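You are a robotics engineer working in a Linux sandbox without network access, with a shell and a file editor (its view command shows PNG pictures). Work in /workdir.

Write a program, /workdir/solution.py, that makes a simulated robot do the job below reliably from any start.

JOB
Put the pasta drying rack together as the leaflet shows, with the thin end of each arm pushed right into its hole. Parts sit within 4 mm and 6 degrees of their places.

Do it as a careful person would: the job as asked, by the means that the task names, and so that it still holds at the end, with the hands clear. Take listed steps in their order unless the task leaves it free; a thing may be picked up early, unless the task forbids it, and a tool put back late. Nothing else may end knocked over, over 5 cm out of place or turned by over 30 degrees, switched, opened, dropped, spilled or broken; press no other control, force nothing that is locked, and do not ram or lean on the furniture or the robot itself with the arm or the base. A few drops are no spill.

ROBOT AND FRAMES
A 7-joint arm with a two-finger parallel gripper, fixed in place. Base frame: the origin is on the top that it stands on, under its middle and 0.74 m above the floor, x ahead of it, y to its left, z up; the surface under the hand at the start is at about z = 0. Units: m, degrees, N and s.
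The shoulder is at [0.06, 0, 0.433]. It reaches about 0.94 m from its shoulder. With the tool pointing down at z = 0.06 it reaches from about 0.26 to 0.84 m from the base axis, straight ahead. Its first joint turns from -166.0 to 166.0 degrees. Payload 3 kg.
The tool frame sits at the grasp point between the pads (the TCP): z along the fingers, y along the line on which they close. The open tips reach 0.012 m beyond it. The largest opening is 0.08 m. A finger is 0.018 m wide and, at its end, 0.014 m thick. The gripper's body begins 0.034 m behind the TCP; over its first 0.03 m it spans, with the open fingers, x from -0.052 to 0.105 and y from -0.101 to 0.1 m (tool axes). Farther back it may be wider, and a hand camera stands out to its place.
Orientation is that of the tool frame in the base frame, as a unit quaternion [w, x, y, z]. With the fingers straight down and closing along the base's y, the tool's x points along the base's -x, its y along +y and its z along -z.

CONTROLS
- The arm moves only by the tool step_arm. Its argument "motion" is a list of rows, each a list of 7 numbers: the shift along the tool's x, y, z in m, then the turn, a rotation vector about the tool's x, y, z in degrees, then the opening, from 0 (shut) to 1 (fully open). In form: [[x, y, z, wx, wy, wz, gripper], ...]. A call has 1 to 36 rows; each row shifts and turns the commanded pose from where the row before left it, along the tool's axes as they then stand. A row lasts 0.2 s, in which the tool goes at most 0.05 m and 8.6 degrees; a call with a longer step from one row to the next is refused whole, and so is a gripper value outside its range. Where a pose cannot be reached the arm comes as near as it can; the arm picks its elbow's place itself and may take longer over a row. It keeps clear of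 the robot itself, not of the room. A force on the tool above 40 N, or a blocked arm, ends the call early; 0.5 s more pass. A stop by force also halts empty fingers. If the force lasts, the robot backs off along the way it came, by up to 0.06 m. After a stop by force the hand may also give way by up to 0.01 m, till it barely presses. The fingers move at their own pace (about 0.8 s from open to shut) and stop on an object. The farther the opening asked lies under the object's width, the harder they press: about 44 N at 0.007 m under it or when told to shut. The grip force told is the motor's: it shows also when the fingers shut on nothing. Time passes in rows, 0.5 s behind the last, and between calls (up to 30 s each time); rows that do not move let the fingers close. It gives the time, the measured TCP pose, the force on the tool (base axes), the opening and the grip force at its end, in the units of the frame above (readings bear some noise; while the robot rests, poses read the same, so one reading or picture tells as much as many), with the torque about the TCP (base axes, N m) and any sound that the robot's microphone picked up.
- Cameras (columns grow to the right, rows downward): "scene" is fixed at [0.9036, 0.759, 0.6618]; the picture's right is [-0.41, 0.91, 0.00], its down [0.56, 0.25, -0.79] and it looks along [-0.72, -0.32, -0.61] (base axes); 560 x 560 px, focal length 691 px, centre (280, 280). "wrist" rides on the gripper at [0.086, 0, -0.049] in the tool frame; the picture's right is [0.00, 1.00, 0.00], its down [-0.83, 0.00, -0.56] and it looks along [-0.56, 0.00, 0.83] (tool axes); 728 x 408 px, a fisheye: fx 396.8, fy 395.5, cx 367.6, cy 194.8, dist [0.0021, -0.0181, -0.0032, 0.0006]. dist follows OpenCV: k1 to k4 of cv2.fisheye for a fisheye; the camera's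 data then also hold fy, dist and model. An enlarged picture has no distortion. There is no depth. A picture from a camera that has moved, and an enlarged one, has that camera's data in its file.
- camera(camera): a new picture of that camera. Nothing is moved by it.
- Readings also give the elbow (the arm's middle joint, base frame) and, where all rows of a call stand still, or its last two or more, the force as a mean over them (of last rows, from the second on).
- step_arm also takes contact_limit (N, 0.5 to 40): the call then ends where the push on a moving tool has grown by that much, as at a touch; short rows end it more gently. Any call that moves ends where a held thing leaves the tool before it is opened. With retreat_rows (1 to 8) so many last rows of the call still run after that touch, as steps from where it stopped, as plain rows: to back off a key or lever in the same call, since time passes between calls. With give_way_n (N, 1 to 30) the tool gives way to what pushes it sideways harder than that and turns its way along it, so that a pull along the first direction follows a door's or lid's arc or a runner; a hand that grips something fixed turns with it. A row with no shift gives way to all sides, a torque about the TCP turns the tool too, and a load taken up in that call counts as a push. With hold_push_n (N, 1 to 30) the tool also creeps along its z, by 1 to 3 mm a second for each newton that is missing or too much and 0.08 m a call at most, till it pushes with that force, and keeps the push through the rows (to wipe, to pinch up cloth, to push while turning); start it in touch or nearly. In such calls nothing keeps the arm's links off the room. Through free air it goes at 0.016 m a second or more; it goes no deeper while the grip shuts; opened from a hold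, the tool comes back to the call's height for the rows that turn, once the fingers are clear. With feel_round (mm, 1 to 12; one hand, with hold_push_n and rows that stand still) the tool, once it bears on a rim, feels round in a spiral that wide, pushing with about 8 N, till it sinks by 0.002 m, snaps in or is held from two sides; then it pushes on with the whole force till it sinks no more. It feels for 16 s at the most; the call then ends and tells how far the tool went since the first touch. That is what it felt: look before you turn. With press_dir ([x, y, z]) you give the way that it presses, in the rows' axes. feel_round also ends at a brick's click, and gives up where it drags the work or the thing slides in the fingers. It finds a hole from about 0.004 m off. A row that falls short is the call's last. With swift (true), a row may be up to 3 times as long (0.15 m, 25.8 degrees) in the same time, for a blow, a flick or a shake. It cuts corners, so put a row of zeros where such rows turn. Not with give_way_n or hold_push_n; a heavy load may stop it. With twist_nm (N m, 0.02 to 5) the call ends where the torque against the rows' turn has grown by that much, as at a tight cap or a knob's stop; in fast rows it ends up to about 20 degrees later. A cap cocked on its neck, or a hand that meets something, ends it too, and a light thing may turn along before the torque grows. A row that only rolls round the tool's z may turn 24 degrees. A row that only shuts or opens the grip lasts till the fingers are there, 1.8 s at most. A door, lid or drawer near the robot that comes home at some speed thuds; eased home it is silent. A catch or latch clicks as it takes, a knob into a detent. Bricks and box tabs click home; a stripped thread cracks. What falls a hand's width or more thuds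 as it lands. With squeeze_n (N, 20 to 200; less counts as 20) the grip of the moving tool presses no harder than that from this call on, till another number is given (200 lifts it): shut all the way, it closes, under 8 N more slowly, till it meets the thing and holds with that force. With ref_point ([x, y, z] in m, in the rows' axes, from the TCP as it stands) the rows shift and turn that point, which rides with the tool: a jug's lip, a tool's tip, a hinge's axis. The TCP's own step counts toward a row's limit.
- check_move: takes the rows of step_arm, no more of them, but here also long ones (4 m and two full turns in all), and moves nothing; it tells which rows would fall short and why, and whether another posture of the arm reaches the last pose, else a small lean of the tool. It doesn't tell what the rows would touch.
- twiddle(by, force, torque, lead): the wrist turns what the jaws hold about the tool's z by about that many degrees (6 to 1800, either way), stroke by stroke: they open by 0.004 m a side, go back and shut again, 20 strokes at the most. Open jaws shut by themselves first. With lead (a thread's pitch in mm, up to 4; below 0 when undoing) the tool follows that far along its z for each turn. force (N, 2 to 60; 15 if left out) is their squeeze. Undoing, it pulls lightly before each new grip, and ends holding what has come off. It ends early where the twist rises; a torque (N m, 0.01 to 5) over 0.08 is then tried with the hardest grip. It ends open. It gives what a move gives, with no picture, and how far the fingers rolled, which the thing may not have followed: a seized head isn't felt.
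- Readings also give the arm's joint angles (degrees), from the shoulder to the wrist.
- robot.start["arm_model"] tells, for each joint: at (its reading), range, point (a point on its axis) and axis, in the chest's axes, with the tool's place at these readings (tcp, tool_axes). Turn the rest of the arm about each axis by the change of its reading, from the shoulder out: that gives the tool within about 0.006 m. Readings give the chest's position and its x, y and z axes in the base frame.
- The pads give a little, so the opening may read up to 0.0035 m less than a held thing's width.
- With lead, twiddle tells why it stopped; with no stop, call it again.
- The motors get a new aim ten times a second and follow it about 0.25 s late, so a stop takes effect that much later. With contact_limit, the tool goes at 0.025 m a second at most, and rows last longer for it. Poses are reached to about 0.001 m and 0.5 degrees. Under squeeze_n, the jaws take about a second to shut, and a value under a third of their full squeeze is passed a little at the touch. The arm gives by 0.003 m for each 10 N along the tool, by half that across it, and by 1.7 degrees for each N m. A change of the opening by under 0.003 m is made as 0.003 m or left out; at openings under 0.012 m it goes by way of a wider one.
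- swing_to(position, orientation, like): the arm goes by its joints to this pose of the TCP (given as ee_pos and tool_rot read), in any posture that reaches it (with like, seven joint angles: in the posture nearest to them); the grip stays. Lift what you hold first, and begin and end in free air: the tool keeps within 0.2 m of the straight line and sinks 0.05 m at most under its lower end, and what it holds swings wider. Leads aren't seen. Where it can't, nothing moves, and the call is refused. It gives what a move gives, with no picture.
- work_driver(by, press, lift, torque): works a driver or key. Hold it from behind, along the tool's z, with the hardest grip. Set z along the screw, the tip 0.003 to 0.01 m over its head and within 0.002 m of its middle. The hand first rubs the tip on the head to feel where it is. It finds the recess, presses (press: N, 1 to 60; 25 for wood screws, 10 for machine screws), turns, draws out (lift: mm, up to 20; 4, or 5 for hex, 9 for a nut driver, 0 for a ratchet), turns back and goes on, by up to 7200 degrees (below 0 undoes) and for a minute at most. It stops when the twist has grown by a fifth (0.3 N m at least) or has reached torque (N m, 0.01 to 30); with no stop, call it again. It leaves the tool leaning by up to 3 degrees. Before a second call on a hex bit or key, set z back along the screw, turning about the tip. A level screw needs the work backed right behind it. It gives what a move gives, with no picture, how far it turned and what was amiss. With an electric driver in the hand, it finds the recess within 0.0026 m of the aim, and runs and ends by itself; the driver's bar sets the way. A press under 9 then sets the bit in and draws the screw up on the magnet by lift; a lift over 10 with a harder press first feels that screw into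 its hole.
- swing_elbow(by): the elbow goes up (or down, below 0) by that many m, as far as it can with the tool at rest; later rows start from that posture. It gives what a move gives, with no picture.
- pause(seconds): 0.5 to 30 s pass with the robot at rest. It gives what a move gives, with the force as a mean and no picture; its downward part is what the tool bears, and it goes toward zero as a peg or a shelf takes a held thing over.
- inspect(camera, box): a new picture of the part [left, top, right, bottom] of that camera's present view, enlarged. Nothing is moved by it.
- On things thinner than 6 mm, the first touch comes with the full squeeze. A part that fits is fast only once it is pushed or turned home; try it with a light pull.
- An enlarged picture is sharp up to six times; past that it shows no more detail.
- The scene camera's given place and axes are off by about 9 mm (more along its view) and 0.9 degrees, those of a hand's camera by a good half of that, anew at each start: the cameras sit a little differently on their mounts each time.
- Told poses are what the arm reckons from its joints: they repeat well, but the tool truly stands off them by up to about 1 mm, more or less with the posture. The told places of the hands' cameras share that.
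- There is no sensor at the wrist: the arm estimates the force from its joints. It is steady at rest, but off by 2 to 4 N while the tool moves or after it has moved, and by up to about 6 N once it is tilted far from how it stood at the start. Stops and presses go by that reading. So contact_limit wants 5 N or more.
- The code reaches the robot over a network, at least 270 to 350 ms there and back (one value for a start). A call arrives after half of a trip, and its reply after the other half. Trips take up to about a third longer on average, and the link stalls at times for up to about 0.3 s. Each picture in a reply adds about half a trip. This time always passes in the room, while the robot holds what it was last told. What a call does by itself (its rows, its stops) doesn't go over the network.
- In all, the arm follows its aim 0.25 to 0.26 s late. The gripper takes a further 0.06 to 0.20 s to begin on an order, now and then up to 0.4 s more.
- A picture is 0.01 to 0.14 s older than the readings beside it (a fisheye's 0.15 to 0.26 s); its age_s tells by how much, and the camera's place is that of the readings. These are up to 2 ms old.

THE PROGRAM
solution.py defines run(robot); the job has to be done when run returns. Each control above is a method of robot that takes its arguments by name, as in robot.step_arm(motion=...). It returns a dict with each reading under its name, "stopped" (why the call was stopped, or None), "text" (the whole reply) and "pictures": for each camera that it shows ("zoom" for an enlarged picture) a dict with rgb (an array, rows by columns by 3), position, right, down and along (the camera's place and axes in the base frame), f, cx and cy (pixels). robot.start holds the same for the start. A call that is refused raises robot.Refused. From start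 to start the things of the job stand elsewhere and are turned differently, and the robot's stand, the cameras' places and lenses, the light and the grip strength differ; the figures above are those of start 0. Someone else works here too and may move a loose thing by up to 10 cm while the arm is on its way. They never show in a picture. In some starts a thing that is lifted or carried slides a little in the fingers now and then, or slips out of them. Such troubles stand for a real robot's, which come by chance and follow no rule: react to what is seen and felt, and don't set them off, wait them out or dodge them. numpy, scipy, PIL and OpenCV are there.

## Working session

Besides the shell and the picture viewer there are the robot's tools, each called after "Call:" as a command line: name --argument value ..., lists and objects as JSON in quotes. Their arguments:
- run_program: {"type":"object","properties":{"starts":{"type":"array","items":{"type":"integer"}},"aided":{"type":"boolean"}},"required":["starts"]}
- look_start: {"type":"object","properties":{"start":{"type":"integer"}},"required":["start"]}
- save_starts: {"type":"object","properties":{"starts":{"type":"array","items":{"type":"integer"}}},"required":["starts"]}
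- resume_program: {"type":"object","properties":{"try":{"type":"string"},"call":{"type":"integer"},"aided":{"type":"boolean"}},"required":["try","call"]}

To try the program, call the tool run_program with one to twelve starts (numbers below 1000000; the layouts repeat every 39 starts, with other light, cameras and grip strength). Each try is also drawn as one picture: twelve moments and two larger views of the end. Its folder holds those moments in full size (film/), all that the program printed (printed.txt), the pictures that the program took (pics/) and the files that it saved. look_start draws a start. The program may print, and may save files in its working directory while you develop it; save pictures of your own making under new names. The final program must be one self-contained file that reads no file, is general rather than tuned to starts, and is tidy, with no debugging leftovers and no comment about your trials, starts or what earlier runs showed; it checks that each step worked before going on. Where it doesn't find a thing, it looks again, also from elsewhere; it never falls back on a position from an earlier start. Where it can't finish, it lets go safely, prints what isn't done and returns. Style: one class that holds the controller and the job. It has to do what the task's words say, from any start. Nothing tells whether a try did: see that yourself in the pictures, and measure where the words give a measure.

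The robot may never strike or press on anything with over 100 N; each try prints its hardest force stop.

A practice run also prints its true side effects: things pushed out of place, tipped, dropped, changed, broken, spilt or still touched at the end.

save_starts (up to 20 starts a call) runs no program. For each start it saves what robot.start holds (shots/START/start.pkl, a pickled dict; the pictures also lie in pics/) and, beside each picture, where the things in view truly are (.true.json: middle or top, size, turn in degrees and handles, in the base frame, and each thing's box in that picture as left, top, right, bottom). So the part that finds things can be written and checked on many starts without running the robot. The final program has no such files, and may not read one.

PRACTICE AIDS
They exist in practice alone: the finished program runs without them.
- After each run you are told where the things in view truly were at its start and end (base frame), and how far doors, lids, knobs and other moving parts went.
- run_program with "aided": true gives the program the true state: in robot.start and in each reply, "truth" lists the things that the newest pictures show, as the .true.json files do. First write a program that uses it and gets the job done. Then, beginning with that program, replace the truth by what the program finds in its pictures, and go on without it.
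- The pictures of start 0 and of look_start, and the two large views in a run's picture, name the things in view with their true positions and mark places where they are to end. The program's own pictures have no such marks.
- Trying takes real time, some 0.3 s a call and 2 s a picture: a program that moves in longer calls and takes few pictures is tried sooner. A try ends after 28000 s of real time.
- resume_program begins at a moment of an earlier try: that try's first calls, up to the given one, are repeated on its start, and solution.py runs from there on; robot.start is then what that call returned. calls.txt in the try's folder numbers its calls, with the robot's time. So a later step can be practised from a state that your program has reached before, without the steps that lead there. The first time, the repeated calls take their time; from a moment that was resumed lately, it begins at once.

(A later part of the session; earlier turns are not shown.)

```bash
cd /workdir; cat src/e_stock.py src/f_hands.py
```

```text
    # ---- Taking stock ----

    def find_board(self):
        """Finds the board roughly, from the scene camera or else by looking round with the hand."""
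        for bearing in (None, None, 0, 50, -50, 100, -100):
            if bearing is None:
                picture = dict(self.keep(self.robot.camera(camera='scene')['pictures']['scene']), mounted=False)
            elif self.view(apply(turn(Z, bearing), 0.5 * X), 0.55, bearing, 0):
                picture = self.picture()
            for match in self.matches('board', picture, np.eye(4), 1.0)[:1]:
                self.board = self.guesses('board', picture, match)[0]
                return
        raise RuntimeError('The board with the parts is nowhere to be seen.')

    def outlooks(self):
        """Pictures of the board and the table round it, from one side after another."""
        for x, y, distance, facing, leeway in OUTLOOKS:
            if self.view(apply(self.board, (x, y, 0.02)), distance, heading(self.board[:3, 0]) + facing, leeway):
                picture = self.picture()
                self.bare.append(self.chart(picture, self.board, 0.5, 0.01)[..., 0])
                yield picture

    def calibrate(self, pictures, things, reach):
        """Fits the board, some parts and the wrist camera's seat to the same pictures."""
        things = [('board', self.board)] + things
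        fits = self.fit([(kind, place, SPREADS[kind]) for kind, place in things], pictures, reach, calibrate=True)
        self.board = fits[0][0]
        if fits[0][1] < 0.45:
            self.board, self.mount = None, np.eye(4)
            raise RuntimeError("The board isn't where it seemed to be.")

    def missing(self):
        """How many of each kind are not accounted for."""
        kinds = [kind for kind, _ in self.things() + ([self.held] if self.held else [])]
        return {kind: count - kinds.count(kind) for kind, count in KIT.items() if kinds.count(kind) < count}

    def take_stock(self):
        """Finds all parts, first where they were, looking from more and more sides while one is missing."""
        fresh = self.board is None
        if fresh:
            self.find_board()
        self.bare = []
        if not self.held:
            self.set_opening(FULL_OPENING)
        outlooks = self.outlooks()
        pictures = list(itertools.islice(outlooks, 3))
        if fresh and pictures:
            for match in self.matches('board', pictures[0], self.board, 0.45)[:1]:
                self.board = self.guesses('board', pictures[0], match)[0]
            self.calibrate(pictures, [], 0.025)
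        self.place_foot(pictures)
        if self.source is not None:
            self.check_rack()
        for kind, place in self.things():
            if self.is_loose(kind, place):
                others = self.boxes([thing for thing in self.things() if thing[1] is not place and thing[0] != 'foot'])
                seen, support = self.best_fit(kind, [place], pictures, 0.002, others)
                self.move_part(kind, place, seen if support > 0.65 else None)
        while True:
            for kind, count in self.missing().items():
                found = self.spot(kind, pictures, count)
                if kind == 'arm':
                    self.loose_arms += found
                elif found:
                    self.parts[kind] = found[0]
            further = next(outlooks, None) if self.missing() else None
            if further is None:
                break
            pictures = [further] + pictures[:3]
        if fresh:
            self.calibrate(pictures, self.things(), 0.003)
        self.stale = False

    def is_loose(self, kind, place):
        return any(place is arm for arm in self.loose_arms) if kind == 'arm' else kind not in self.fixed | {'foot'}

    def place_foot(self, pictures):
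        """Finds the foot; what is fixed to it goes with it."""
        known = self.parts
        self.parts, filled, loose = {}, self.filled, self.loose_arms
        self.filled, self.loose_arms = set(), []
        found = self.spot('foot', pictures)
        self.parts, self.filled, self.loose_arms = known, filled, loose
        if not found:
            raise RuntimeError("The foot can't be found.")
        turned = heading((np.linalg.inv(self.parts.get('foot', found[0])) @ found[0])[:3, 0])
        self.parts['foot'] = found[0] @ turn(Z, -90 * round(turned / 90))
        self.parts.update({kind: self.home(kind) for kind in self.fixed})

    def measure_head(self, picture, whole=True):
        """The head's pose on the post, which has some play, and how well it fits the picture.

        Only a picture of the whole head tells its height.
        """
        head = self.parts['head'] if 'head' in self.fixed else self.home('head')
        spread = (0.003, 0.003, 0.001 if whole else 0.0001, 0.1, 0.1, 2)
        masks = self.boxes([('arm', self.seat(hole) @ shift(-PIN * Z)) for hole in self.filled])
        for step, reach in ((0.004, 0.002), (0.0012, 0.0006)):
            guesses = [head @ shift(step * x, step * y, 0) for x, y in itertools.product((0, 1, -1), repeat=2)]
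            head, support = self.best_fit('head', guesses, [picture], reach, masks, spread)
        return axes(head[:3, 3], head[:3, 0], head[:3, 3] - self.post_pivot()), support

    def post_pivot(self):
        return apply(self.parts['foot'], Z * (FOOT_HEIGHT - TENON / 2))

    def shoulder_gap(self, picture, hole):
        """How far an arm's shoulder stands off the head: the first sharp edge on the way in along the arm."""
        outs, angles = np.arange(0.016, -0.0005, -0.0001), np.radians(np.arange(-70, 71, 2))
        skin = apply(self.seat(hole, 0), np.dstack(np.broadcast_arrays(
            ARM_RADIUS * np.cos(angles), ARM_RADIUS * np.sin(angles), -PIN - outs[:, None])))
        pixels = np.float32(self.project(picture, apply(np.linalg.inv(self.eye(picture)), skin)))
        shade = np.log(5 + cv2.remap(picture['smooth'], pixels[..., 0], pixels[..., 1], cv2.INTER_LINEAR))
        shown = self.in_sight(picture, skin.reshape(-1, 3), self.boxes([('head', self.parts['head'])], 0.0004))
        shown = shown.reshape(len(outs), -1)
        change = (np.abs(shade[4:] - shade[:-4]).mean(2) * shown[4:] * shown[:-4]).mean(1)
        first = np.argmax(change > 0.14)
        return outs[2 + first + np.argmax(change[first:first + 6])] if change[first] > 0.14 else 0.0

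    def measure_arm(self, picture, hole):
        """How far the arm of a hole stands out of it, and how well it fits the picture."""
        out = self.shoulder_gap(picture, hole)
        return out, self.best_fit('arm', [self.seat(hole, -SAG * out, out)], [picture], 0.002,
                                  self.boxes([('head', self.parts['head'])], 0.0005), (0.001, 0.001, 0.001, 2, 2, 0))[1]

    def check_rack(self):
        """Looks at what stands on the foot."""
        top = apply(self.home('head'), Z * HOLE_HEIGHT)
        if not self.view(top, 0.2, 0, lean=0 if 'head' in self.fixed else 20):
            raise RuntimeError("The rack can't be looked at.")
        picture = self.zoom(top + 0.06 * np.array([X, -X, Y, -Y, 0.2 * Z, -Z]))
        head, support = self.measure_head(picture)
        if support > 0.6:
            self.fixed = {'post', 'head'}
            self.parts.update(post=self.home('post'), head=head)
            arms = [self.measure_arm(picture, hole) for hole in range(8)]
            self.standing_out = {hole: out for hole, (out, support) in enumerate(arms) if support > 0.6}
            self.filled = set(self.standing_out)
            return
        _, support = self.best_fit('post', [self.home('post')], [picture], 0.003, spread=(0.002,) * 3 + (1,) * 3)
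        self.fixed, self.filled, self.standing_out = {'post'} if support > 0.6 else set(), set(), {}
        self.parts.update({kind: self.home(kind) for kind in self.fixed})

    # ---- Picking up and laying down ----

    @staticmethod
    def grips(kind, any_way=False):
        """Ways to take a part, as (tool's pose above it, tool's pose on it, cost) in the part's frame.

        The wrist camera faces the end that goes in. With any_way, an arm may be taken
        as it can only be laid elsewhere.
        """
        if kind == 'head':
            holds = [(turn(Z, 45 * k) @ shift(Z * (HEAD_HEIGHT - 0.016)) @ turn(X, 180), pitch, 0, abs(pitch) / 15)
                     for k in range(8) for pitch in (0, 12, -12, 24, -24)]
        elif kind == 'post':
            holds = [(axes(-end * back * Z, end * Z, -X) @ turn(X, roll), pitch, short,
                      abs(roll) / 10 + abs(back - 0.021) * 30 + abs(pitch - 24) / 20 + short * 50)
                     for end, back, roll, pitch, short in itertools.product(
                         (1, -1), (0.021, 0.006, 0.036), (0, 4, -4, 8, -8), (24, 14), (0.003, 0.006))]
        elif any_way:
            holds = [(axes(-back * Z, end * Z, -X) @ turn(X, roll), pitch, 0.008 + abs(pitch) / 1e4,
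                      abs(roll) / 20 + abs(back - 0.085) * 10 + abs(pitch - 10) / 40)
                     for end, back, roll, pitch in itertools.product(
                         (1, -1), (0.085, 0.066, 0.106, 0.024, 0.156), (0, 12, -12, 24, -24), (10, -8, 28))]
        else:
            holds = [(axes(-back * Z, Z, -X) @ turn(X, roll), pitch, short,
                      abs(roll) / 25 + (0.066 - back) * 40 + abs(pitch - 18) / 30 + short * 100)
                     for back, roll, pitch, short in itertools.product(
                         (0.066, 0.045), (0, 10, -10, 20, -20), (18, 4, 30, -10), (0.003, 0.006, 0.009))]
        rise = 0.07 if kind == 'head' else 0.055
        return [(frame @ shift(-rise * Z) @ turn(Y, pitch) @ shift(-short * Z),
                 frame @ turn(Y, pitch) @ shift(-short * Z), cost) for frame, pitch, short, cost in holds]

    def move_part(self, kind, old, new):
        """Notes that a loose part lies at another place; None stands for the hand."""
        if kind == 'arm':
            self.loose_arms = [arm for arm in self.loose_arms if arm is not old] + [new] * (new is not None)
        elif new is None:
            del self.parts[kind]
        else:
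            self.parts[kind] = new

    def look_closely(self, kind, place, in_hole):
        """Where a part lies that the hand hovers over. It may lie higher or the other way round than it seemed."""
        picture, guesses = self.picture(), [place]
        if kind == 'arm' and not in_hole:
            guesses += self.guesses(kind, picture, axes(middle_of(kind, place), place[:3, 2], Z))
        others = self.boxes([thing for thing in self.things() if thing[1] is not place and thing[0] != 'foot'])
        spread = SPREADS[kind] if kind == 'head' else (0.001, 0.003, 0.003, 2, 0.5, 0.5 * (kind == 'post'))
        seen, support = self.best_fit(kind, guesses, [picture], 0.004, others, spread)
        if support < 0.6:
            raise RuntimeError(f"The {kind} isn't where it was.")
        self.move_part(kind, place, seen)
        return seen

    def take_hold(self, kind, place, grips, in_hole=False):
        """Grips a loose part, unless a close look shows that it lies otherwise. Returns whether it could get there."""
        number = self.go([[place @ above, place @ on] for above, on, _ in grips], [cost for *_, cost in grips],
                         opening=OPENINGS[kind], travel=OPENINGS[kind])
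        if number is None:
            return False
        above, on, _ = grips[number]
        seen = self.look_closely(kind, place, in_hole)
        distance, angle = gap(seen @ on, place @ on)
        if distance > 0.005 or angle > 6:
            return True
        self.glide(seen @ above)
        if not self.glide(seen @ on, 0.005, contact_limit=8):
            self.glide(seen @ above)
            raise RuntimeError(f'Something is in the way to the {kind}.')
        self.set_opening(0)
        if not -0.004 < self.width - WIDTHS[kind] < 0.002:
            self.set_opening(OPENINGS[kind])
            self.glide(seen @ above)
            raise RuntimeError(f"The {kind} isn't between the fingers as it should be.")
        self.move_part(kind, seen, None)
        self.held = kind, self.squared(kind, np.linalg.inv(self.tool) @ seen)
        self.source, self.way_out, self.misfits = self.tool @ self.held[1], seen @ above, 0
        return True

    def pick(self, kind, place, grips):
        """Goes to a loose part and picks it up. Returns whether it could get there."""
        reached = self.take_hold(kind, place, grips)
        if self.held:
            lifted = shift(0.008 * Z) @ self.aim
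            self.run_rows([lifted] + between(lifted, self.way_out, 0.015, 4))
        return reached

    @staticmethod
    def squared(kind, grip):
        """A part's pose in the tool frame once the pads have centred it and turned it flat."""
        middle, along = grip[:3, 3] * [1, 0, 1], grip[:3, 2] * [1, 0, 1]
        if kind == 'head':
            return axes(middle, X, along)
        return axes(middle, -Z, along * np.sign(along[0]) if kind == 'post' else along)

    def measure_load(self, picture):
        """Notes how the held part now sits in the fingers."""
        (kind, grip), hand = self.held, self.hand_in(picture)
        pivot = {'arm': (0.005, 0.0007, 0.003, 0.4, 5, 0), 'post': (0.003, 0.002, 0, 1, 3, 0.3),
                 'head': (0.003, 0.001, 0.002, 0.4, 3, 0.5)}[kind]
        slips = [np.eye(4)] + [shift(size * way) for size in (0.004, -0.004, 0.009, -0.009) for way in (X, Z)]
        slips += [turn(Y, angle) for angle in (5, -5, 12, -12)]
        for guesses in (slips[:1], slips):
            seen, support = self.best_fit(kind, [hand @ slip @ grip for slip in guesses], [dict(picture, load=None)],
                                          0.002, spread=pivot)
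            if support > 0.85:
                break
        if support < 0.55:
            raise RuntimeError(f"It isn't clear how the {kind} sits in the fingers.")
        for _ in range(3 if kind == 'arm' else 1):
            seen, _ = self.fit([(kind, seen, pivot)], [dict(picture, load=None)], 0.0006)[0]
        self.held = picture['load'] = kind, np.linalg.inv(hand) @ seen

    def carrying(self, place):
        """The tool's pose that brings the held part to that place."""
        return place @ np.linalg.inv(self.held[1])

    def let_go(self, away):
        """Opens the fingers and draws them back to that pose."""
        kind, self.held = self.held[0], None
        self.set_opening(OPENINGS[kind])
        self.glide(away, 0.015)

    def free_spots(self):
        """Places on the bare table where an arm may lie and be taken however full the rack is."""
        bare = cv2.erode(np.max(self.bare, axis=0), np.ones((5, 5))) > 0.5
        spots = []
        for x, y, way in itertools.product(np.arange(-0.3, 0.31, 0.06), (-0.2, -0.26, -0.32), range(0, 360, 45)):
            spot = shift(x, y, ARM_RADIUS) @ turn(Z, way) @ axes(X * ARM_LENGTH / 2, Z, X)
            line = apply(spot, np.linspace(0 * Z, -ARM_LENGTH * Z, 9))
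            column, row = np.round(line[:, :2] / 0.01 + 50).astype(int).T
            others = [apply(arm, np.linspace(0 * Z, -ARM_LENGTH * Z, 9)) for arm in self.loose_arms]
            apart = all(np.linalg.norm(apply(self.board, line)[:, None] - other, axis=2).min() > 0.05 for other in others)
            if apart and bare[row, column].all() and -0.35 < line[:, 1].min() and line[:, 1].max() < -0.174:
                spots.append(self.board @ spot)
        above, on, _ = min((grip for grip in self.grips('arm') if grip[1][0, 3] > 0.008), key=lambda grip: grip[2])
        filled, self.filled = self.filled, set(range(8)) if 'head' in self.fixed else set()
        ranked = self.choose([[spot @ above, spot @ on] for spot in spots], [0] * len(spots), OPENINGS['arm'],
                             least=-0.002, loaded=0) if spots else []
        self.filled = filled
        return [(spots[number], cost) for number, _, cost in ranked if cost < ranked[0][2] + 1.5]

    def set_aside(self):
        """Lays the held part down: an arm on the bare table, anything else where it came from."""
        kind = self.held[0]
        if kind == 'arm':
            options = [(spot @ turn(Z, roll), cost + abs(roll) / 12)
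                       for spot, cost in self.free_spots() for roll in (0, 12, -12)]
        options = (options if kind == 'arm' else []) + [(self.source, 20)]
        strokes = [[shift(rise * Z) @ self.carrying(spot) for rise in (0.05, 0.004)] for spot, _ in options]
        number = self.go(strokes, [cost for _, cost in options], opening=OPENINGS[kind], least=-0.001)
        if number is None:
            raise RuntimeError(f'There is no room to lay the {kind} down.')
        with contextlib.suppress(RuntimeError):
            self.measure_load(self.picture())
        spot = options[number][0]
        self.glide(shift(0.02 * Z) @ self.carrying(spot))
        self.glide(shift(-0.001 * Z) @ self.carrying(spot), 0.003, contact_limit=6)
        self.let_go(self.aim @ shift(-0.05 * Z))
        self.move_part(kind, None, axes(spot[:3, 3], Z, spot[:3, 2]) if kind != 'head' else axes(spot[:3, 3], spot[:3, 0], Z))
```

```bash
cd /workdir; cat src/g_job.py; cat dev/x.py dev/mk.sh dev/full.py dev/f3.py
```

```text
    # ---- The post and the head ----

    def press_on(self, seat):
        """Lowers the held part onto its seat. Returns whether it came to bear there, and else lifts it off."""
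        target = self.carrying(seat)
        self.glide(shift(0.034 * Z) @ target, 0.01)
        self.glide(shift(-0.012 * Z) @ target, 0.002, contact_limit=9)
        height = self.tool[2, 3] - target[2, 3]
        home = -0.009 < height < 0.008
        if home:
            self.glide(shift(Z * (self.tool[2, 3] - self.aim[2, 3])) @ self.aim, 0.002)
        else:
            self.glide(shift(0.06 * Z) @ target, 0.01)
        return home

    def over_seat(self, seats):
        """Carries the held part over the handiest of several equal seats, and returns that."""
        strokes = [[shift(rise * Z) @ self.carrying(seat) for rise in (0.075, 0.035, 0)] for seat in seats]
        number = self.go(strokes, [0] * len(seats), opening=OPENINGS[self.held[0]])
        if number is None:
            raise RuntimeError(f"The {self.held[0]} can't be brought to its place.")
        return seats[number]

    def mount_post(self):
        """Step 2: the post goes into the foot."""
        foot = self.parts['foot']
        if self.view(middle_of('foot', foot), 0.28, 0):
            foot, support = self.best_fit('foot', [foot], [self.picture()], 0.003)
            if support < 0.6:
                raise RuntimeError("The foot isn't where it was.")
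            self.parts['foot'] = foot
        seat = self.over_seat([self.home('post') @ turn(Z, 90 * k) @ turn(X, 180) for k in range(4)])
        self.measure_load(self.zoom(apply(self.tool @ self.held[1], [-0.02 * Z, 0.07 * Z]), 0.02))
        if not self.press_on(seat):
            raise RuntimeError("The post didn't go into the foot.")
        self.let_go(self.aim @ shift(-0.06 * Z))
        self.parts['post'] = self.home('post')
        self.check_rack()
        if 'post' not in self.fixed:
            raise RuntimeError("The post doesn't stand in the foot.")

    def mount_head(self):
        """Step 3: the head goes onto the post. Its square socket fits one way in two."""
        for twist in (0, 45, 0, 45):
            seat = self.over_seat([self.home('head') @ turn(Z, 90 * k + twist) for k in range(4)])
            picture = self.picture()
            self.measure_load(picture)
            post, support = self.best_fit('post', [self.home('post')], [picture], 0.003,
                                          spread=(0.002, 0.002, 0.0005, 0.5, 0.5, 1))
            if support < 0.5:
                raise RuntimeError("The post isn't where it was.")
            lean = apply(post, Z * POST_REACH) - apply(self.home('post'), Z * POST_REACH)
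            if self.press_on(shift(lean * [1, 1, 0]) @ seat):
                break
        else:
            raise RuntimeError("The head didn't go onto the post.")
        self.let_go(self.aim @ shift(-0.05 * Z))
        self.parts['head'] = self.home('head')
        self.check_rack()
        if 'head' not in self.fixed:
            raise RuntimeError("The head doesn't sit on the post.")

    # ---- The arms ----

    @staticmethod
    def open_holes(filled):
        """Steps 4 and 5: the holes square to the foot's sides come before the diagonal ones."""
        return [hole for hole in range(0, 8, 2) if hole not in filled] or [h for h in range(8) if h not in filled]

    def follow_head(self, picture, whole=False):
        """Measures where the head now leans to."""
        head, support = self.measure_head(picture, whole)
        if support < 0.4:
            raise RuntimeError("The head isn't where it was.")
        self.parts['head'] = head

    def face_picture(self, hole):
        return self.zoom(apply(self.seat(hole), [(0, 0.024, -0.035), (0, -0.024, -0.035), (0.01, 0, 0.01)]), 0.003)

    def insertion(self, hole, roll, grip):
        """The tool's poses with an arm's tip over the head, drawn back, before the hole, just in and past home."""
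        return [shift(rise * Z) @ self.seat(hole, ENTRY_SLOPE, PIN - depth) @ turn(Z, roll) @ np.linalg.inv(grip)
                for depth, rise in ((0.042, 0.03), (-0.01, 0.03), (-0.007, 0), (0.007, 0), (PIN + 0.006, 0))]

    def mount_arm(self):
        """The held arm goes into a hole."""
        options = list(itertools.product(self.open_holes(self.filled), ROLLS))
        number = self.go([self.insertion(hole, roll, self.held[1]) for hole, roll in options],
                         [abs(roll) / 25 + 10 * (hole != self.next_hole) for hole, roll in options],
                         opening=OPENINGS['arm'], loaded=3)
        if number is None:
            raise RuntimeError("The arm can't be brought to a hole.")
        if not any(self.enter(*options[number]) for _ in range(3)):
            raise RuntimeError("The arm didn't find its hole.")
        self.push_home(options[number][0])

    def eased(self, target, rise):
        """Poses that go to the target and there ease the held arm up and down, so that its pin doesn't bind."""
        return between(self.aim, target, 0.002, 1) + [shift(rise * share * Z) @ target
                                                     for share in (0.5, 1, 1, 0.5, 0, -0.5, -1, -1, -0.5, 0)]

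    def enter(self, hole, roll):
        """From over the head, sets the held arm's pin in a hole. Returns whether it went in, and else goes back."""
        picture = self.zoom(np.vstack([apply(self.parts['head'], SHAPES['head'][0]), self.tool[:3, 3]]), 0.006)
        self.measure_load(picture)
        self.follow_head(picture, whole=True)
        rest = self.parts['head']
        over, back, before, just_in, _ = self.insertion(hole, roll, self.held[1])
        self.run_rows(between(self.aim, back, 0.015, 4) + between(back, before, 0.01, 4) + [before])
        self.run_rows(self.eased(just_in, 0.0015), contact_limit=9)
        self.parts['head'], support = self.measure_head(self.face_picture(hole), whole=False)
        depth = apply(np.linalg.inv(self.seat(hole)), (self.tool @ self.held[1])[:3, 3])[2] + PIN
        self.parts['head'] = rest
        if support > 0.4 and depth > 0.0035:
            return True
        self.run_rows(between(self.aim, before, 0.002, 1) + between(before, back, 0.01, 4)
                      + between(back, over, 0.015, 4) + [over])
        return False

    def push_home(self, hole):
        """Pushes the held arm in till the post gives a little, lets go and looks how far in it is."""
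        head, pivot = self.parts['head'], self.post_pivot()
        twist = heading((np.linalg.inv(head) @ self.home('head'))[:3, 0])
        seat = head @ turn(Z, np.clip(twist, -2.5, 2.5)) @ np.linalg.inv(head) @ self.seat(hole, ENTRY_SLOPE)
        inward = unit(seat[:3, 2] * [1, 1, 0])
        give = shift(pivot) @ turn(np.cross(Z, inward), 1.2) @ shift(-pivot)
        target = give @ self.carrying(axes(seat[:3, 3], (self.tool @ self.held[1])[:3, 0], seat[:3, 2]))
        self.run_rows(self.eased(target, 0.001), contact_limit=9)
        away = self.aim @ shift(-0.035 * Z)
        overhang = ((away @ self.wrist @ self.mount)[:3, 3] - seat[:3, 3]) @ inward + PIN
        self.let_go(shift(-inward * np.clip(overhang - 0.006, 0, 0.025)) @ away)
        self.filled.add(hole)
        picture = self.face_picture(hole)
        self.follow_head(picture)
        out, support = self.measure_arm(picture, hole)
        if support < 0.6:
            raise RuntimeError("The arm didn't stay in its hole.")
        self.standing_out[hole] = out

    def push_again(self, hole):
        """Takes hold of an arm that stands out of its hole and pushes it home."""
        out = self.standing_out.pop(hole)
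        arm = self.seat(hole, -SAG * out, out)
        self.filled.remove(hole)
        self.move_part('arm', None, arm)
        if not (self.take_hold('arm', arm, self.grips('arm'), in_hole=True) and self.held):
            raise RuntimeError("An arm that stands out can't be reached.")
        self.push_home(hole)

    def hole_costs(self, holes, grips):
        """For each hole, how awkward it is to put an arm in with each of the grips."""
        held = [self.squared('arm', np.linalg.inv(on)) for _, on, _ in grips]
        _, samples, groups = np.unique([grip[0].round(2) for grip in held], True, True, axis=0)
        options = list(itertools.product(range(len(holes)), range(len(samples)), ROLLS))
        costs = np.full((len(holes), len(samples)), np.inf)
        filled, self.filled = self.filled, set()
        ranked = self.choose([self.insertion(holes[h], roll, held[samples[g]]) for h, g, roll in options],
                             [abs(roll) / 25 for *_, roll in options], OPENINGS['arm'])
        self.filled = filled
        for number, _, cost in ranked[::-1]:
            costs[options[number][:2]] = cost
        return dict(zip(holes, costs[:, groups]))

    def blockers(self, arm, grips):
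        """The ways to take a loose arm: their grips' numbers, their costs and which holes' arms would bar them."""
        strokes = np.array([[arm @ above, arm @ on] for above, on, _ in grips])
        ranked = self.choose(strokes, [cost for *_, cost in grips], OPENINGS['arm'], least=0.0015)
        if not ranked:
            return np.zeros(0, int), np.zeros(0), np.zeros((0, 8), bool)
        numbers, first, costs = map(np.array, zip(*ranked))
        postures = np.vstack([first, self.solve(strokes[numbers, 1], first, 6, 0.05)[0]])
        room = [self.clearance(postures, OPENINGS['arm'], boxes=self.boxes([('arm', self.seat(hole))]))
                for hole in range(8)]
        return numbers, costs, np.reshape(room, (8, 2, -1)).min(1).T < 0.014

    def schedule(self, grips, hole_costs):
        """Orders the loose arms and the holes so that the rack bars the way to as few arms as can be.

        Returns (arm, hole, whether the arm has first to be laid elsewhere) for each.
        """
        blockers = [self.blockers(arm, grips) for arm in self.loose_arms]

        @functools.cache
        def step_cost(arm, hole, filled):
            numbers, costs, barred = blockers[arm]
            costs = (costs + hole_costs[hole][numbers])[~barred[:, list(filled)].any(1)]
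            return costs.min(initial=RELAY_COST)

        @functools.cache
        def best(arms, filled):
            plans = []
            for arm, hole in itertools.product(arms, self.open_holes(filled)):
                cost, (rest_cost, rest) = step_cost(arm, hole, filled), best(arms - {arm}, filled | {hole})
                plans.append((cost + rest_cost, [(arm, hole, cost == RELAY_COST)] + rest))
            return min(plans, default=(0, []))

        plan = best(frozenset(range(len(blockers))), frozenset(self.filled))[1]
        return [(self.loose_arms[arm], hole, barred) for arm, hole, barred in plan]

    def fetch_arm(self):
        """Picks up the next arm, or first lays one elsewhere that couldn't be taken in its turn."""
        grips = self.grips('arm')
        hole_costs = self.hole_costs([hole for hole in range(8) if hole not in self.filled], grips)
        plan = self.schedule(grips, hole_costs)
        for arm, _, barred in plan:
            self.next_hole = None
            if barred and self.pick('arm', arm, self.grips('arm', any_way=True)):
                return
        for arm, hole, barred in plan:
            self.next_hole = hole if hole in self.open_holes(self.filled) else plan[0][1]
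            fitting = [(above, on, cost + extra) for (above, on, cost), extra in zip(grips, hole_costs[self.next_hole])
                       if extra < np.inf]
            if not barred and fitting and self.pick('arm', arm, fitting):
                return
        raise RuntimeError('No loose arm can be taken.')

    # ---- The job ----

    def advance(self):
        """Does the next piece of the job. Returns whether the rack is complete."""
        if self.stale:
            self.take_stock()
        unseated = [hole for hole, out in self.standing_out.items() if out > SEATED]
        if self.held and (self.misfits > 1 or not self.mountable()):
            self.set_aside()
        elif self.held:
            self.misfits += 1
            {'post': self.mount_post, 'head': self.mount_head, 'arm': self.mount_arm}[self.held[0]]()
        elif 'head' not in self.fixed:
            kind = 'head' if 'post' in self.fixed else 'post'
            if kind not in self.parts or not self.pick(kind, self.parts[kind], self.grips(kind)):
                raise RuntimeError(f"The {kind} can't be taken.")
        elif unseated:
            self.push_again(unseated[0])
        elif len(self.filled) < 8:
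            self.fetch_arm()
        else:
            self.check_rack()
            self.stale = len(self.filled) < 8
            return not self.stale and max(self.standing_out.values()) <= SEATED
        return False

    def mountable(self):
        """Whether the held part is the one that is due, and held so that it can go in."""
        kind, grip = self.held
        if kind == 'arm':
            return 'head' in self.fixed and self.next_hole is not None and np.linalg.norm(grip[:3, 3]) > 0.03
        return kind == 'post' or 'post' in self.fixed

    def give_up(self):
        """Lays down what is held, draws back and tells what is left to do."""
        try:
            if self.held:
                self.set_aside()
            if self.board is not None:
                self.view(self.board[:3, 3], 0.5, 0)
        except RuntimeError as setback:
            print(setback)
        if self.held:
            self.glide(shift(-self.aim[2, 3] * Z) @ self.aim, 0.005, contact_limit=6)
            self.let_go(self.aim @ shift(-0.05 * Z))
        left = [f'the {kind} is not in place' for kind in ('post', 'head') if kind not in self.fixed]
        seated = sum(out <= SEATED for out in self.standing_out.values())
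        print('Not done:', ', '.join(left + [f'{8 - seated} of the 8 arms are not seen right in their holes']) + '.')

    def build(self):
        """Works on till the rack is complete or many tries in a row have brought it no further."""
        furthest = tries = 0
        while tries < 24:
            try:
                if self.advance():
                    print('The rack is put together.')
                    return
                tries += 1
            except RuntimeError as setback:
                print(setback)
                self.stale = True
                tries += 3
            if len(self.fixed) + len(self.filled) > furthest:
                furthest, tries = len(self.fixed) + len(self.filled), 0
        self.give_up()


def run(robot):
    RackBuilder(robot).build()

import pickle, time, traceback, io
np.set_printoptions(precision=2,suppress=True,linewidth=160)
inv=np.linalg.inv
def six(a,b):
    d=inv(a)@b; return np.r_[d[:3,3]*1e3,Rotation.from_matrix(d[:3,:3]).as_rotvec(degrees=True)]
class Wrap:
    def __init__(s,r,base=0): s.r=r; s.n=base; s.start=r.start; s.Refused=r.Refused; s.refused=[]
    def __getattr__(s,k):
        f=getattr(s.r,k)
        def g(**a):
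            s.n+=1
            try: return f(**a)
            except s.Refused as e: s.n-=1; s.refused.append((s.n,str(e)[:60])); raise
        return g
class Dev(RackBuilder):
    def __init__(s,robot,state=None):
        s.log=[]; s.states={}; s.t=0; s.lines=[]
        if state is None: super().__init__(Wrap(robot)); s.first=robot.start['arm_model'],robot.start['chest position']
        else:
            s.__dict__.update(state); s.robot=Wrap(robot,state['ncall']); s.log=[]; s.states={}; s.lines=[]
    def say(s,*a): s.lines.append('[%d %.0fs p%d] '%(s.robot.n,s.t,len(s.log))+' '.join(str(x) for x in a))
    def keep(s,p):
        p=super().keep(p); q={k:v for k,v in p.items() if k not in('smooth','rgb')}; q['jpg']=cv2.imencode('.png',p['rgb'])[1]; q['call']=s.robot.n; q['mount']=getattr(s,'mount',np.eye(4)); s.log.append(q); return p
    def read(s,r):
        s.t=r['time']; snd=[l for l in r.get('text','').splitlines() if 'sound' in l or 'hear' in l]
        if r.get('stopped') or snd: s.say('   stop',(r.get('stopped') or '')[:70],'z %.1f'%(r['ee_pos'][2]*1e3),'F',r['ft_force'],'w',r['grip_width'],snd or '')
        return super().read(r)
    def best_fit(s,kind,guesses,pictures,reach,boxes=(),spread=None):
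        r=super().best_fit(kind,guesses,pictures,reach,boxes,spread)
        import sys; who=sys._getframe(1).f_code.co_name
        if r[1]>0.45 and who!='spot' or who not in('spot','measure_arm'): s.log[-1].setdefault('fits',[]).append((kind,r[0],r[1]))
        if who not in('spot','measure_arm'): s.say('   fit',who,kind,'%.2f'%r[1],six(guesses[0],r[0]).round(1))
        return r
    def measure_arm(s,p,h):
        r=super().measure_arm(p,h)
        if r[1]>0.4 or h in s.filled: s.say('   arm',h,'out %.1f sup %.2f'%(r[0]*1e3,r[1]))
        return r
    def shoulder_gap(s,p,h):
        import sys
        r=super().shoulder_gap(p,h)
        if sys._getframe(1).f_code.co_name!='measure_arm': s.say('   gap',h,'%.1f'%(r*1e3))
        return r
    def schedule(s,*a):
        r=super().schedule(*a); s.say('   plan',*['%s>%d%s'%(apply(inv(s.board),middle_of('arm',x))[:2].round(2),h,'*'*int(b)) for x,h,b in r]); return r
    def snapshot(s):
        s.ncall=s.robot.n; s.states[s.ncall]=pickle.dumps({k:v for k,v in s.__dict__.items() if k not in('robot','log','states','lines')})
    def advance(s):
        s.snapshot()
        try: return super().advance()
        except RuntimeError as e: s.say('SETBACK',e); print('[%d]'%s.robot.n,end=' '); raise
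    def save(s):
        s.snapshot(); pickle.dump(s.log,open('log.pkl','wb')); pickle.dump(s.states,open('states.pkl','wb')); open('trace.txt','w').write('\n'.join(s.lines)+'\n')
def traced(name):
    def f(s,*a,**k):
        s.say(name,*[x for x in a if isinstance(x,(str,int))]); t=time.process_time()
        r=getattr(RackBuilder,name)(s,*a,**k)
        if name=='take_stock': s.say('   stock',list(s.parts),len(s.loose_arms),'fixed',s.fixed,s.filled,'mount',six(np.eye(4),s.mount).round(1))
        if name=='take_hold': s.say('   held',r,s.width,s.held and six(np.eye(4),s.held[1]).round(0),apply(inv(s.board),middle_of(a[0],a[1])).round(3))
        if name=='enter': s.say('   entered',r)
        return r
    setattr(Dev,name,f)
for n in 'take_stock take_hold set_aside mount_post mount_head mount_arm push_home push_again check_rack give_up press_on enter'.split():
    if hasattr(RackBuilder,n): traced(n)
def resume(robot,run,call):
    import glob
    return Dev(robot,pickle.loads(pickle.load(open(glob.glob('/workdir/runs/%s/states.pkl'%run)[0],'rb'))[call]))
def drive(b,f=None):
    try: (f or b.build)()
    except Exception: print(traceback.format_exc()[-1200:])
    finally: b.save(); print("refused",[n for n,_ in b.robot.refused],"calls",b.robot.n,'time',b.t,'cpu %.0f'%time.process_time())
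def tr(b,label=''):
    r=b.robot.camera(camera='scene'); b.scene=r['pictures']['scene']; T=r['truth']
    f=[t for t in T if t['name']=='rack foot'][0]; c=np.array(f['centre']); out=[]
    for t in T:
        if t['name'] in('rack head','rack arm') and t['centre'][2]>0.1:
            v=np.array(t['centre'])-c; out.append('%s r%.1f@%.0f z%.0f %s'%(t['name'][5],np.hypot(*v[:2])*1e3,heading(v),t['centre'][2]*1e3,t['foot_top_z'] if 'arm' in t['name'] else t['yaw']))
    print(label,*out)
def szoom(b,P,size):
    c=b.scene; v=np.array(P)-c['position']; z=v@c['along']; u=v@c['right']/z*c['f']+c['cx']+14; w=v@c['down']/z*c['f']+c['cy']; h=size/2/z*c['f']
    u=np.clip(u,h,560-h); w=np.clip(w,h,560-h); b.keep(b.robot.inspect(camera='scene',box=[float(x) for x in(u-h,w-h,u+h,w+h)])['pictures']['zoom'])
cd /workdir; cat src/*.py dev/x.py dev/$1.py > solution.py
def run(robot): drive(Dev(robot))
def run(robot):
    drive(resume(robot,'017_start9',69))
```

```bash
cd /workdir; cat tools/off.py tools/ed.py tools/lg.py tools/sch.py tools/st2.py; ls shots | tr '\n' ' '; ls runs
```

```text
# offline helpers: load the solution's pieces, make a builder with true poses
import glob, pickle, json, numpy as np, time, sys
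src=''.join(open(f).read() for f in sorted(glob.glob('/workdir/src/*.py')))
exec(compile(src,'sol','exec'),globals())
np.set_printoptions(precision=3,suppress=True,linewidth=160)
class Fake:
    class Refused(Exception): pass
    def __init__(s,n): s.start=pickle.load(open(f'/workdir/shots/{n}/start.pkl','rb'))
def hd(deg): return np.array([np.cos(np.radians(deg)),np.sin(np.radians(deg)),0])
def truth(n):
    T=json.load(open(f'/workdir/shots/{n}/pics/000_scene.true.json'))['things']
    g=lambda k:[t for t in T if t['name']=='rack '+k]
    arms=g('arm'); C=np.array([a['centre'] for a in arms]); ex=unit(C[7]-C[3]); ey=np.cross(Z,ex)
    board=axes(C.mean(0)*[1,1,0]+0.045*ey,ex,Z)
    f,p,h=g('foot')[0],g('post')[0],g('head')[0]
    parts=dict(foot=axes(np.r_[f['centre'][:2],0.012],hd(f['yaw']),Z),post=axes(np.array(p['centre']),Z,hd(p['yaw']+90)),head=axes(np.r_[h['centre'][:2],0.012],hd(h['yaw']),Z))
    return board,parts,[axes(c+ey*ARM_LENGTH/2,Z,ey) for c in C]
def builder(n):
    b=RackBuilder(Fake(n)); b.board,b.parts,b.loose_arms=truth(n); return b
def logs(b,run,n):
    L=pickle.load(open(f'/workdir/runs/{run:03d}_start{n}/log.pkl','rb')); out=[]
    for p in L:
        q=b.keep(p); q['width']=p.get('width',0.08); out.append(q)
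    return out
def six(a,b):
    d=np.linalg.inv(a)@b; return np.r_[d[:3,3]*1e3,Rotation.from_matrix(d[:3,:3]).as_rotvec(degrees=True)]
inv=np.linalg.inv
def load(run):
    d=glob.glob('/workdir/runs/%s*'%run)[0]; L=pickle.load(open(d+'/log.pkl','rb')); S=pickle.load(open(d+'/states.pkl','rb'))
    for p in L:
        p['rgb']=cv2.imdecode(p['jpg'],1); p['smooth']=cv2.GaussianBlur(p['rgb'].astype(np.float32),(0,0),0.8)
    def at(call):
        b=RackBuilder.__new__(RackBuilder); b.__dict__.update(pickle.loads(S[max(c for c in S if c<=call)])); return b
    return L,at
def draw(b,p,fits,size=None):
    im=p['rgb'][...,::-1].copy(); im=np.clip(im*(200/np.percentile(im,95)),0,255).astype(np.uint8); k=1
    if size: k=size/im.shape[0]; im=cv2.resize(im,None,fx=k,fy=k,interpolation=cv2.INTER_AREA)
    for kind,place,*_ in fits:
        pts,n,_=b.outline(p,kind,place); P=apply(place,pts); ok=b.in_sight(dict(p,load=None if p['load'] and p['load'][0]==kind else p['load']),P)
        px=(b.project(p,apply(inv(b.eye(p)),P))+0.5)*k-0.5
        for q,o in zip(px,ok):
            if np.abs(q).max()<5000: cv2.circle(im,tuple(np.round(q).astype(int).tolist()),1 if o else 0,((0,255,0) if kind!='arm' else (255,80,0)) if o else (0,0,255),-1)
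    return im
def montage(ims,cols,f='out/a.png'):
    h=max(i.shape[0] for i in ims); w=max(i.shape[1] for i in ims); rows=-(-len(ims)//cols); M=np.zeros((rows*h,cols*w,3),np.uint8)
    for k,i in enumerate(ims): M[k//cols*h:k//cols*h+i.shape[0],k%cols*w:k%cols*w+i.shape[1]]=i
    cv2.imwrite(f,M)
def sub(f,a,b):
    f='/workdir/'+f; s=open(f).read(); assert s.count(a)==1,(f,a,s.count(a)); open(f,'w').write(s.replace(a,b))
def method(name,new):
    import glob,re
    for f in glob.glob('/workdir/src/*.py'):
        s=open(f).read(); m=re.search(r'(    @staticmethod\n)?    def %s\('%name,s)
        if m:
            e=re.search(r'\n(\n    def |\n    @|\n    # ----|\n\ndef )|\Z',s[m.end():]); j=m.end()+e.start()
            open(f,'w').write(s[:m.start()]+new.strip('\n')+(s[j:] or '\n')); return
    raise KeyError(name)
exec(open('tools/off.py').read())
L,at=load(sys.argv[1]); ims=[]
for i in map(int,sys.argv[4:]):
    p=L[i-1]; b=at(p['call']); b.mount=p['mount'] if p['call']>9 else at(12).mount
    im=draw(b,p,p.get('fits',[]),int(sys.argv[3])); cv2.putText(im,str(i),(4,16),0,0.55,(0,255,255),1); ims.append(im)
montage(ims,int(sys.argv[2]))
exec(open('tools/off.py').read())
for n in map(int,sys.argv[1:]):
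    b=builder(n); t=time.time()
    for kind in('post','head'): b.parts[kind]=b.home(kind); b.fixed.add(kind)
    G=b.grips('arm'); hc=b.hole_costs(list(range(8)),G); t1=time.time()-t
    plan=b.schedule(G,hc); idx=lambda a:[i for i,x in enumerate(b.loose_arms) if x is a][0]
    s=''
    for a,h,bar in plan:
        s+=' %d>%d'%(idx(a),h)
        if bar:
            G=b.grips('arm',True); r=b.choose([[a@u,a@o] for u,o,_ in G],[c for *_,c in G],OPENINGS['arm']); s+='*(%s)'%('%.1f'%r[0][2] if r else 'NONE')
    print(n,s,'| ins %.1f'%max(v.min() for v in hc.values()),'%.0fs %.0fs'%(t1,time.time()-t),flush=True)
exec(open('tools/off.py').read())
L,at=load(sys.argv[1])
for c in map(int,sys.argv[2:]):
    b=at(c); print(c,'board',b.board[:3,3],heading(b.board[:3,0]).round(2))
    for a in b.loose_arms: print('  ',apply(inv(b.board),middle_of('arm',a))*1e3,'yaw %.1f slope %.1f'%(heading((inv(b.board)@a)[:3,2]),np.degrees(a[2,2])))
0 1 10 11 12 13 14 15 16 17 18 19 2 20 21 22 23 24 25 26 27 28 29 3 30 31 32 33 34 35 36 37 38 39 4 5 6 7 8 9 003_start9
004_start9
005_start9
006_start9
007_start9
008_start9
009_start9
010_start9
011_start9
012_start9
013_start9
014_start9
015_start9
016_start0
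016_start18
016_start26
016_start29
016_start33
016_start34
016_start4
017_start9
018_start9
019_start9
020_start9
021_start0
021_start25
021_start4
```

View /workdir/start0/pics/000_scene.png

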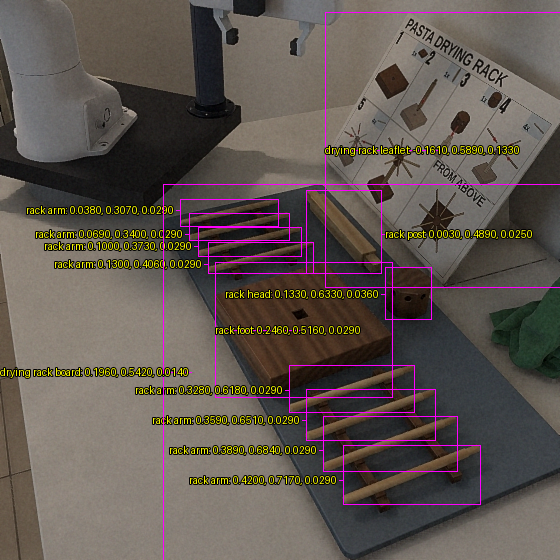

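```bash
cd /workdir; cut -c1-190 runs/021_start25/trace.txt | head -40; echo ======; cut -c1-190 runs/021_start4/trace.txt | head -120
```

```text
[0 0s p1] take_stock
[8 14s p5]    stock ['foot', 'post', 'head'] 8 fixed set() set() mount [ 3.5  4.7 -0.4  0.8 -0.6 -0.3]
[8 14s p5] take_hold post
[11 25s p6]    fit look_closely post 0.95 [ 0.5  1.5 -0.4  0.1  0.1  0. ]
[14 32s p6]    held True 0.0257 [20.  0. 11.  0. 76.  0.] [-0.17  0.1   0.03]
[15 33s p6] mount_post
[17 36s p7]    fit mount_post foot 0.87 [-0.3 -0.7  0.2  0.  -0.   0.1]
[23 43s p8]    fit measure_load post 0.69 [-1.1  1.7  0.  -0.2 -1.2  0. ]
[23 43s p8]    fit measure_load post 0.70 [-1.2  1.7  3.9 -0.2 -1.2  0. ]
[23 43s p8] press_on
[25 49s p8]    stop stopped in row 11: the force on the tool changed by as much as was ask z 182.2 F [1.3, -3.1, 0.3] w 0.0257 
[26 51s p8] SETBACK The post didn't go into the foot.
[26 51s p8] take_stock
[32 64s p11] SETBACK The foot can't be found.
[32 64s p11] take_stock
[38 74s p14] SETBACK The foot can't be found.
[38 74s p14] take_stock
[44 84s p17] SETBACK The foot can't be found.
[44 84s p17] take_stock
[50 94s p20] SETBACK The foot can't be found.
[50 94s p20] take_stock
[56 104s p23] SETBACK The foot can't be found.
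[56 104s p23] take_stock
[62 114s p26] SETBACK The foot can't be found.
[62 114s p26] take_stock
[68 124s p29] SETBACK The foot can't be found.
[68 124s p29] give_up
[68 124s p29] set_aside
[70 128s p30]    fit measure_load post 0.97 [ 0.5 -0.2  0.  -0.   0.2 -0. ]
[72 133s p30]    stop stopped in row 8: the force on the tool changed by as much as was aske z 32.7 F [-0.2, -0.4, 0.8] w 0.0257 
======
[0 0s p1] take_stock
[9 19s p5]    stock ['foot', 'post', 'head'] 8 fixed set() set() mount [ 4.3  4.4  0.9  0.9 -0.2 -0.1]
[9 19s p5] take_hold post
[12 32s p6]    fit look_closely post 0.92 [ 0.7  0.   1.1  0.  -0.1 -0. ]
[15 39s p6]    held True 0.0258 [20.  0. 11.  0. 76.  0.] [-0.17  0.1   0.03]
[16 41s p6] mount_post
[19 46s p7]    fit mount_post foot 0.93 [-0.   0.2  0.2 -0.  -0.   0.1]
[22 52s p8]    fit measure_load post 0.88 [-0.7  0.   0.  -0.2  0.2 -0. ]
[22 52s p8] press_on
[24 59s p8]    stop stopped in row 21: the force on the tool changed by as much as was ask z 158.0 F [-2.9, -0.4, 1.4] w 0.0258 
[27 64s p8] check_rack
[30 69s p9]    fit measure_head head 0.07 [ 5.1  1.2  0.1  0.  -0.   0.2]
[30 69s p9]    fit check_rack post 0.99 [-0.3  0.1  0.1 -0.2 -0.  -0.1]
[30 69s p9] take_hold head
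[34 76s p10]    fit look_closely head 0.92 [ 0.4  1.1  0.2 -0.  -0.  -0. ]
[37 84s p10]    held True 0.0578 [  0.   0.  31. 180.   0.  -0.] [0.08 0.13 0.04]
[38 86s p10] mount_head
[41 89s p11]    fit measure_load head 0.90 [-0.3  0.1 -0.4  0.1 -0.1 -0.1]
[41 89s p11]    fit mount_head post 0.83 [ 0.1  0.6  0.  -0.1 -0.  -0.4]
[41 89s p11] press_on
[43 95s p11]    stop stopped in row 9: the force on the tool changed by as much as was aske z 281.0 F [-0.1, 0.3, 2.4] w 0.0578 
[46 99s p12]    fit measure_load head 0.97 [-0.  -0.   0.   0.   0.1  0. ]
[46 99s p12]    fit mount_head post 0.94 [ 0.2  0.6  0.  -0.1  0.1 -0. ]
[46 99s p12] press_on
[48 106s p12]    stop stopped in row 20: the force on the tool changed by as much as was ask z 257.1 F [-0.9, 2.0, 1.7] w 0.0578 
[51 111s p12] check_rack
[54 115s p13]    fit measure_head head 0.89 [ 0.7  1.2 -0.1  0.   0.  -0.2]
[54 115s p13]    plan [ 0.19 -0.05]>6 [-0.14 -0.04]>0 [-0.19 -0.04]>2 [-0.23 -0.04]>4 [ 0.24 -0.05]>3 [ 0.28 -0.05]>1 [-0.28 -0.04]>5* [ 0.15 -0.05]>7*
[54 115s p13] take_hold arm
[57 124s p14]    fit look_closely arm 0.93 [ 0.4  1.2 -0.4  0.1 -0.1  0. ]
[60 131s p14]    held True 0.0087 [84.  0. 25.  0. 80.  0.] [-0.28 -0.04  0.03]
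[61 133s p14] set_aside
[64 137s p15]    fit measure_load arm 0.95 [-0.1  0.   0.3 -0.1  1.  -0. ]
[68 145s p15]    plan [ 0.15 -0.05]>0 [-0.19 -0.04]>6 [-0.14 -0.04]>2 [-0.23 -0.04]>4 [ 0.24 -0.05]>3 [ 0.19 -0.05]>5 [ 0.28 -0.05]>7 [-0.18 -0.26]>1
[68 145s p15] take_hold arm
[73 157s p16]    fit look_closely arm 0.94 [ 1.4 -0.1  0.4 -0.1 -0.5  0. ]
[76 164s p16]    held True 0.0091 [56.  0. 37.  0. 60.  0.] [ 0.15 -0.04  0.03]
[77 166s p16] mount_arm
[80 173s p16] enter 0 0
[81 173s p17]    fit measure_load arm 0.99 [-0.3  0.1 -0.1 -0.1  0.7  0. ]
[81 173s p17]    fit measure_head head 0.85 [ 0.7 -0.1  0.3  0.  -0.   0.1]
[84 181s p18]    fit measure_head head 0.52 [-2.8  1.9  0.  -0.  -0.   0.4]
[85 186s p18]    entered False
[85 186s p18] enter 0 0
[86 186s p19]    fit measure_load arm 0.99 [-0.1 -0.   0.   0.1 -0.2  0. ]
[86 186s p19]    fit measure_head head 0.85 [-0.2 -0.4 -0.1  0.  -0.   0.3]
[89 193s p20]    fit measure_head head 0.79 [ 0.3 -0.1  0.1 -0.  -0.1 -0.2]
[89 193s p20]    entered True
[89 193s p20] push_home 0
[93 202s p21]    fit measure_head head 0.85 [ 0.6  0.1 -0.   0.  -0.2 -0.2]
[93 202s p21]    arm 0 out 1.0 sup 0.98
[93 202s p21]    plan [ 0.19 -0.05]>6 [-0.14 -0.04]>2 [-0.19 -0.04]>4 [ 0.24 -0.05]>1 [-0.23 -0.04]>5* [ 0.28 -0.05]>7 [-0.18 -0.26]>3
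[93 202s p21] take_hold arm
[96 212s p22]    fit look_closely arm 0.93 [ 0.3  0.8 -0.2  0.1  0.   0. ]
[99 219s p22]    held True 0.0087 [84.  0. 24.  0. 80.  0.] [-0.23 -0.04  0.03]
[100 221s p22] set_aside
[103 226s p23]    fit measure_load arm 0.95 [ 0.   0.1  0.4 -0.2  1.1  0. ]
[107 234s p23]    plan [ 0.19 -0.05]>6 [-0.14 -0.04]>2 [-0.19 -0.04]>4 [ 0.24 -0.05]>1 [-0.18 -0.26]>5 [ 0.28 -0.05]>7 [-0.   -0.32]>3
[107 234s p23] take_hold arm
[110 242s p24]    fit look_closely arm 0.93 [ 1.3 -0.3 -0.3 -0.1 -0.2 -0. ]
[113 249s p24]    held True 0.0087 [66.  0.  8.  0. 86.  0.] [ 0.19 -0.04  0.03]
[114 251s p24] mount_arm
[117 257s p24] enter 6 0
[118 257s p25]    fit measure_load arm 0.98 [ 0.4  0.2  0.6 -0.2  0.2  0. ]
[118 257s p25]    fit measure_head head 0.75 [-1.5 -1.1  0.6  0.  -0.1  0.5]
[121 265s p26]    fit measure_head head 0.95 [ 0.6  1.8  0.1 -0.1  0.  -1.2]
[121 265s p26]    entered True
[121 265s p26] push_home 6
[125 273s p27]    fit measure_head head 0.94 [ 0.1 -0.7  0.  -0.   0.  -1. ]
[125 273s p27]    arm 6 out 0.0 sup 0.98
[125 273s p27]    plan [-0.14 -0.04]>2 [-0.19 -0.04]>4 [ 0.24 -0.05]>3 [ 0.28 -0.05]>7 [-0.18 -0.26]>1 [-0.   -0.32]>5
[125 273s p27] take_hold arm
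[128 281s p28]    fit look_closely arm 0.93 [ 0.2  0.7 -0.2  0.1  0.  -0. ]
[131 288s p28]    held True 0.0091 [62.  0. 24.  0. 72.  0.] [-0.14 -0.04  0.03]
[132 290s p28] mount_arm
[134 294s p28] enter 2 0
[135 294s p29]    fit measure_load arm 0.99 [ 1.3 -0.   0.5  0.   0.8 -0. ]
[135 294s p29]    fit measure_head head 0.94 [-0.2  1.6 -0.7 -0.  -0.   0. ]
[138 302s p30]    fit measure_head head 0.79 [-0.1  0.2  0.1  0.  -0.   0.3]
[138 302s p30]    entered True
[138 302s p30] push_home 2
[142 310s p31]    fit measure_head head 0.80 [-0.3  0.4  0.   0.  -0.   0.5]
[142 310s p31]    arm 2 out 0.0 sup 0.99
[142 310s p31]    plan [-0.19 -0.04]>4 [ 0.24 -0.05]>5 [ 0.28 -0.05]>7 [-0.18 -0.26]>1 [-0.   -0.32]>3
[142 310s p31] take_hold arm
[146 319s p32]    fit look_closely arm 0.96 [ 0.1  1.2 -0.6  0.1 -0.   0. ]
[149 326s p32]    held True 0.0091 [62.  0. 24.  0. 72.  0.] [-0.19 -0.04  0.03]
[150 328s p32] mount_arm
[152 332s p32] enter 4 0
[153 332s p33]    fit measure_load arm 0.99 [ 1.2  0.2  0.4 -0.2  1.2  0. ]
[153 332s p33]    fit measure_head head 0.87 [-0.8 -0.9  0.4  0.  -0.   0. ]
[156 340s p34]    fit measure_head head 0.78 [ 0.1 -0.3  0.   0.   0.  -0.1]
[156 340s p34]    entered True
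[156 340s p34] push_home 4
[160 348s p35]    fit measure_head head 0.85 [ 0.4 -0.3  0.   0.   0.  -0.1]
[160 348s p35]    arm 4 out 0.0 sup 0.96
[160 348s p35]    plan [ 0.24 -0.05]>3 [ 0.28 -0.05]>7 [-0.18 -0.26]>1 [-0.   -0.32]>5
[160 348s p35] take_hold arm
[164 357s p36]    fit look_closely arm 0.92 [ 1.  -0.4 -1.  -0.3 -0.3 -0. ]
[167 364s p36]    held True 0.0087 [ 65.   0.  -8.   0. 100.   0.] [ 0.24 -0.04  0.03]
[168 366s p36] mount_arm
[171 374s p36] enter 3 0
[172 374s p37]    fit measure_load arm 0.95 [ 0.6  0.   1.2 -0.1  0.   0. ]
[172 374s p37]    fit measure_head head 0.93 [ 0.5  0.6  0.5 -0.   0.  -0.1]
[175 382s p38]    fit measure_head head 0.99 [-0.6 -0.2  0.   0.   0.  -0. ]
[175 382s p38]    entered True
[175 382s p38] push_home 3
[179 390s p39]    fit measure_head head 0.96 [-0.3 -0.2 -0.  -0.  -0.   0.2]
[179 390s p39]    arm 3 out 0.0 sup 0.97
[179 390s p39]    plan [ 0.28 -0.05]>7 [-0.18 -0.26]>1 [-0.   -0.32]>5
[179 390s p39] take_hold arm
[183 400s p40]    fit look_closely arm 0.94 [ 1.  -0.2 -0.2 -0.3 -0.5 -0. ]
[186 406s p40]    held True 0.0091 [62.  0. 22.  0. 72.  0.] [ 0.28 -0.04  0.03]
[187 408s p40] mount_arm
[190 417s p40] enter 7 0
[191 417s p41]    fit measure_load arm 0.99 [ 0.1  0.   0.3 -0.   0.9  0. ]
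[191 417s p41]    fit measure_head head 0.75 [ 1.9 -0.5 -0.4  0.   0.  -0.1]
[194 424s p42]    fit measure_head head 0.95 [-0.7 -0.4  0.  -0.  -0.  -0.1]
[194 424s p42]    entered True
[194 424s p42] push_home 7
```

```bash
cd /workdir; python3 tools/lg.py 021_start25 3 400 4 5 6 7 8 9
```

```text
(no output)
```

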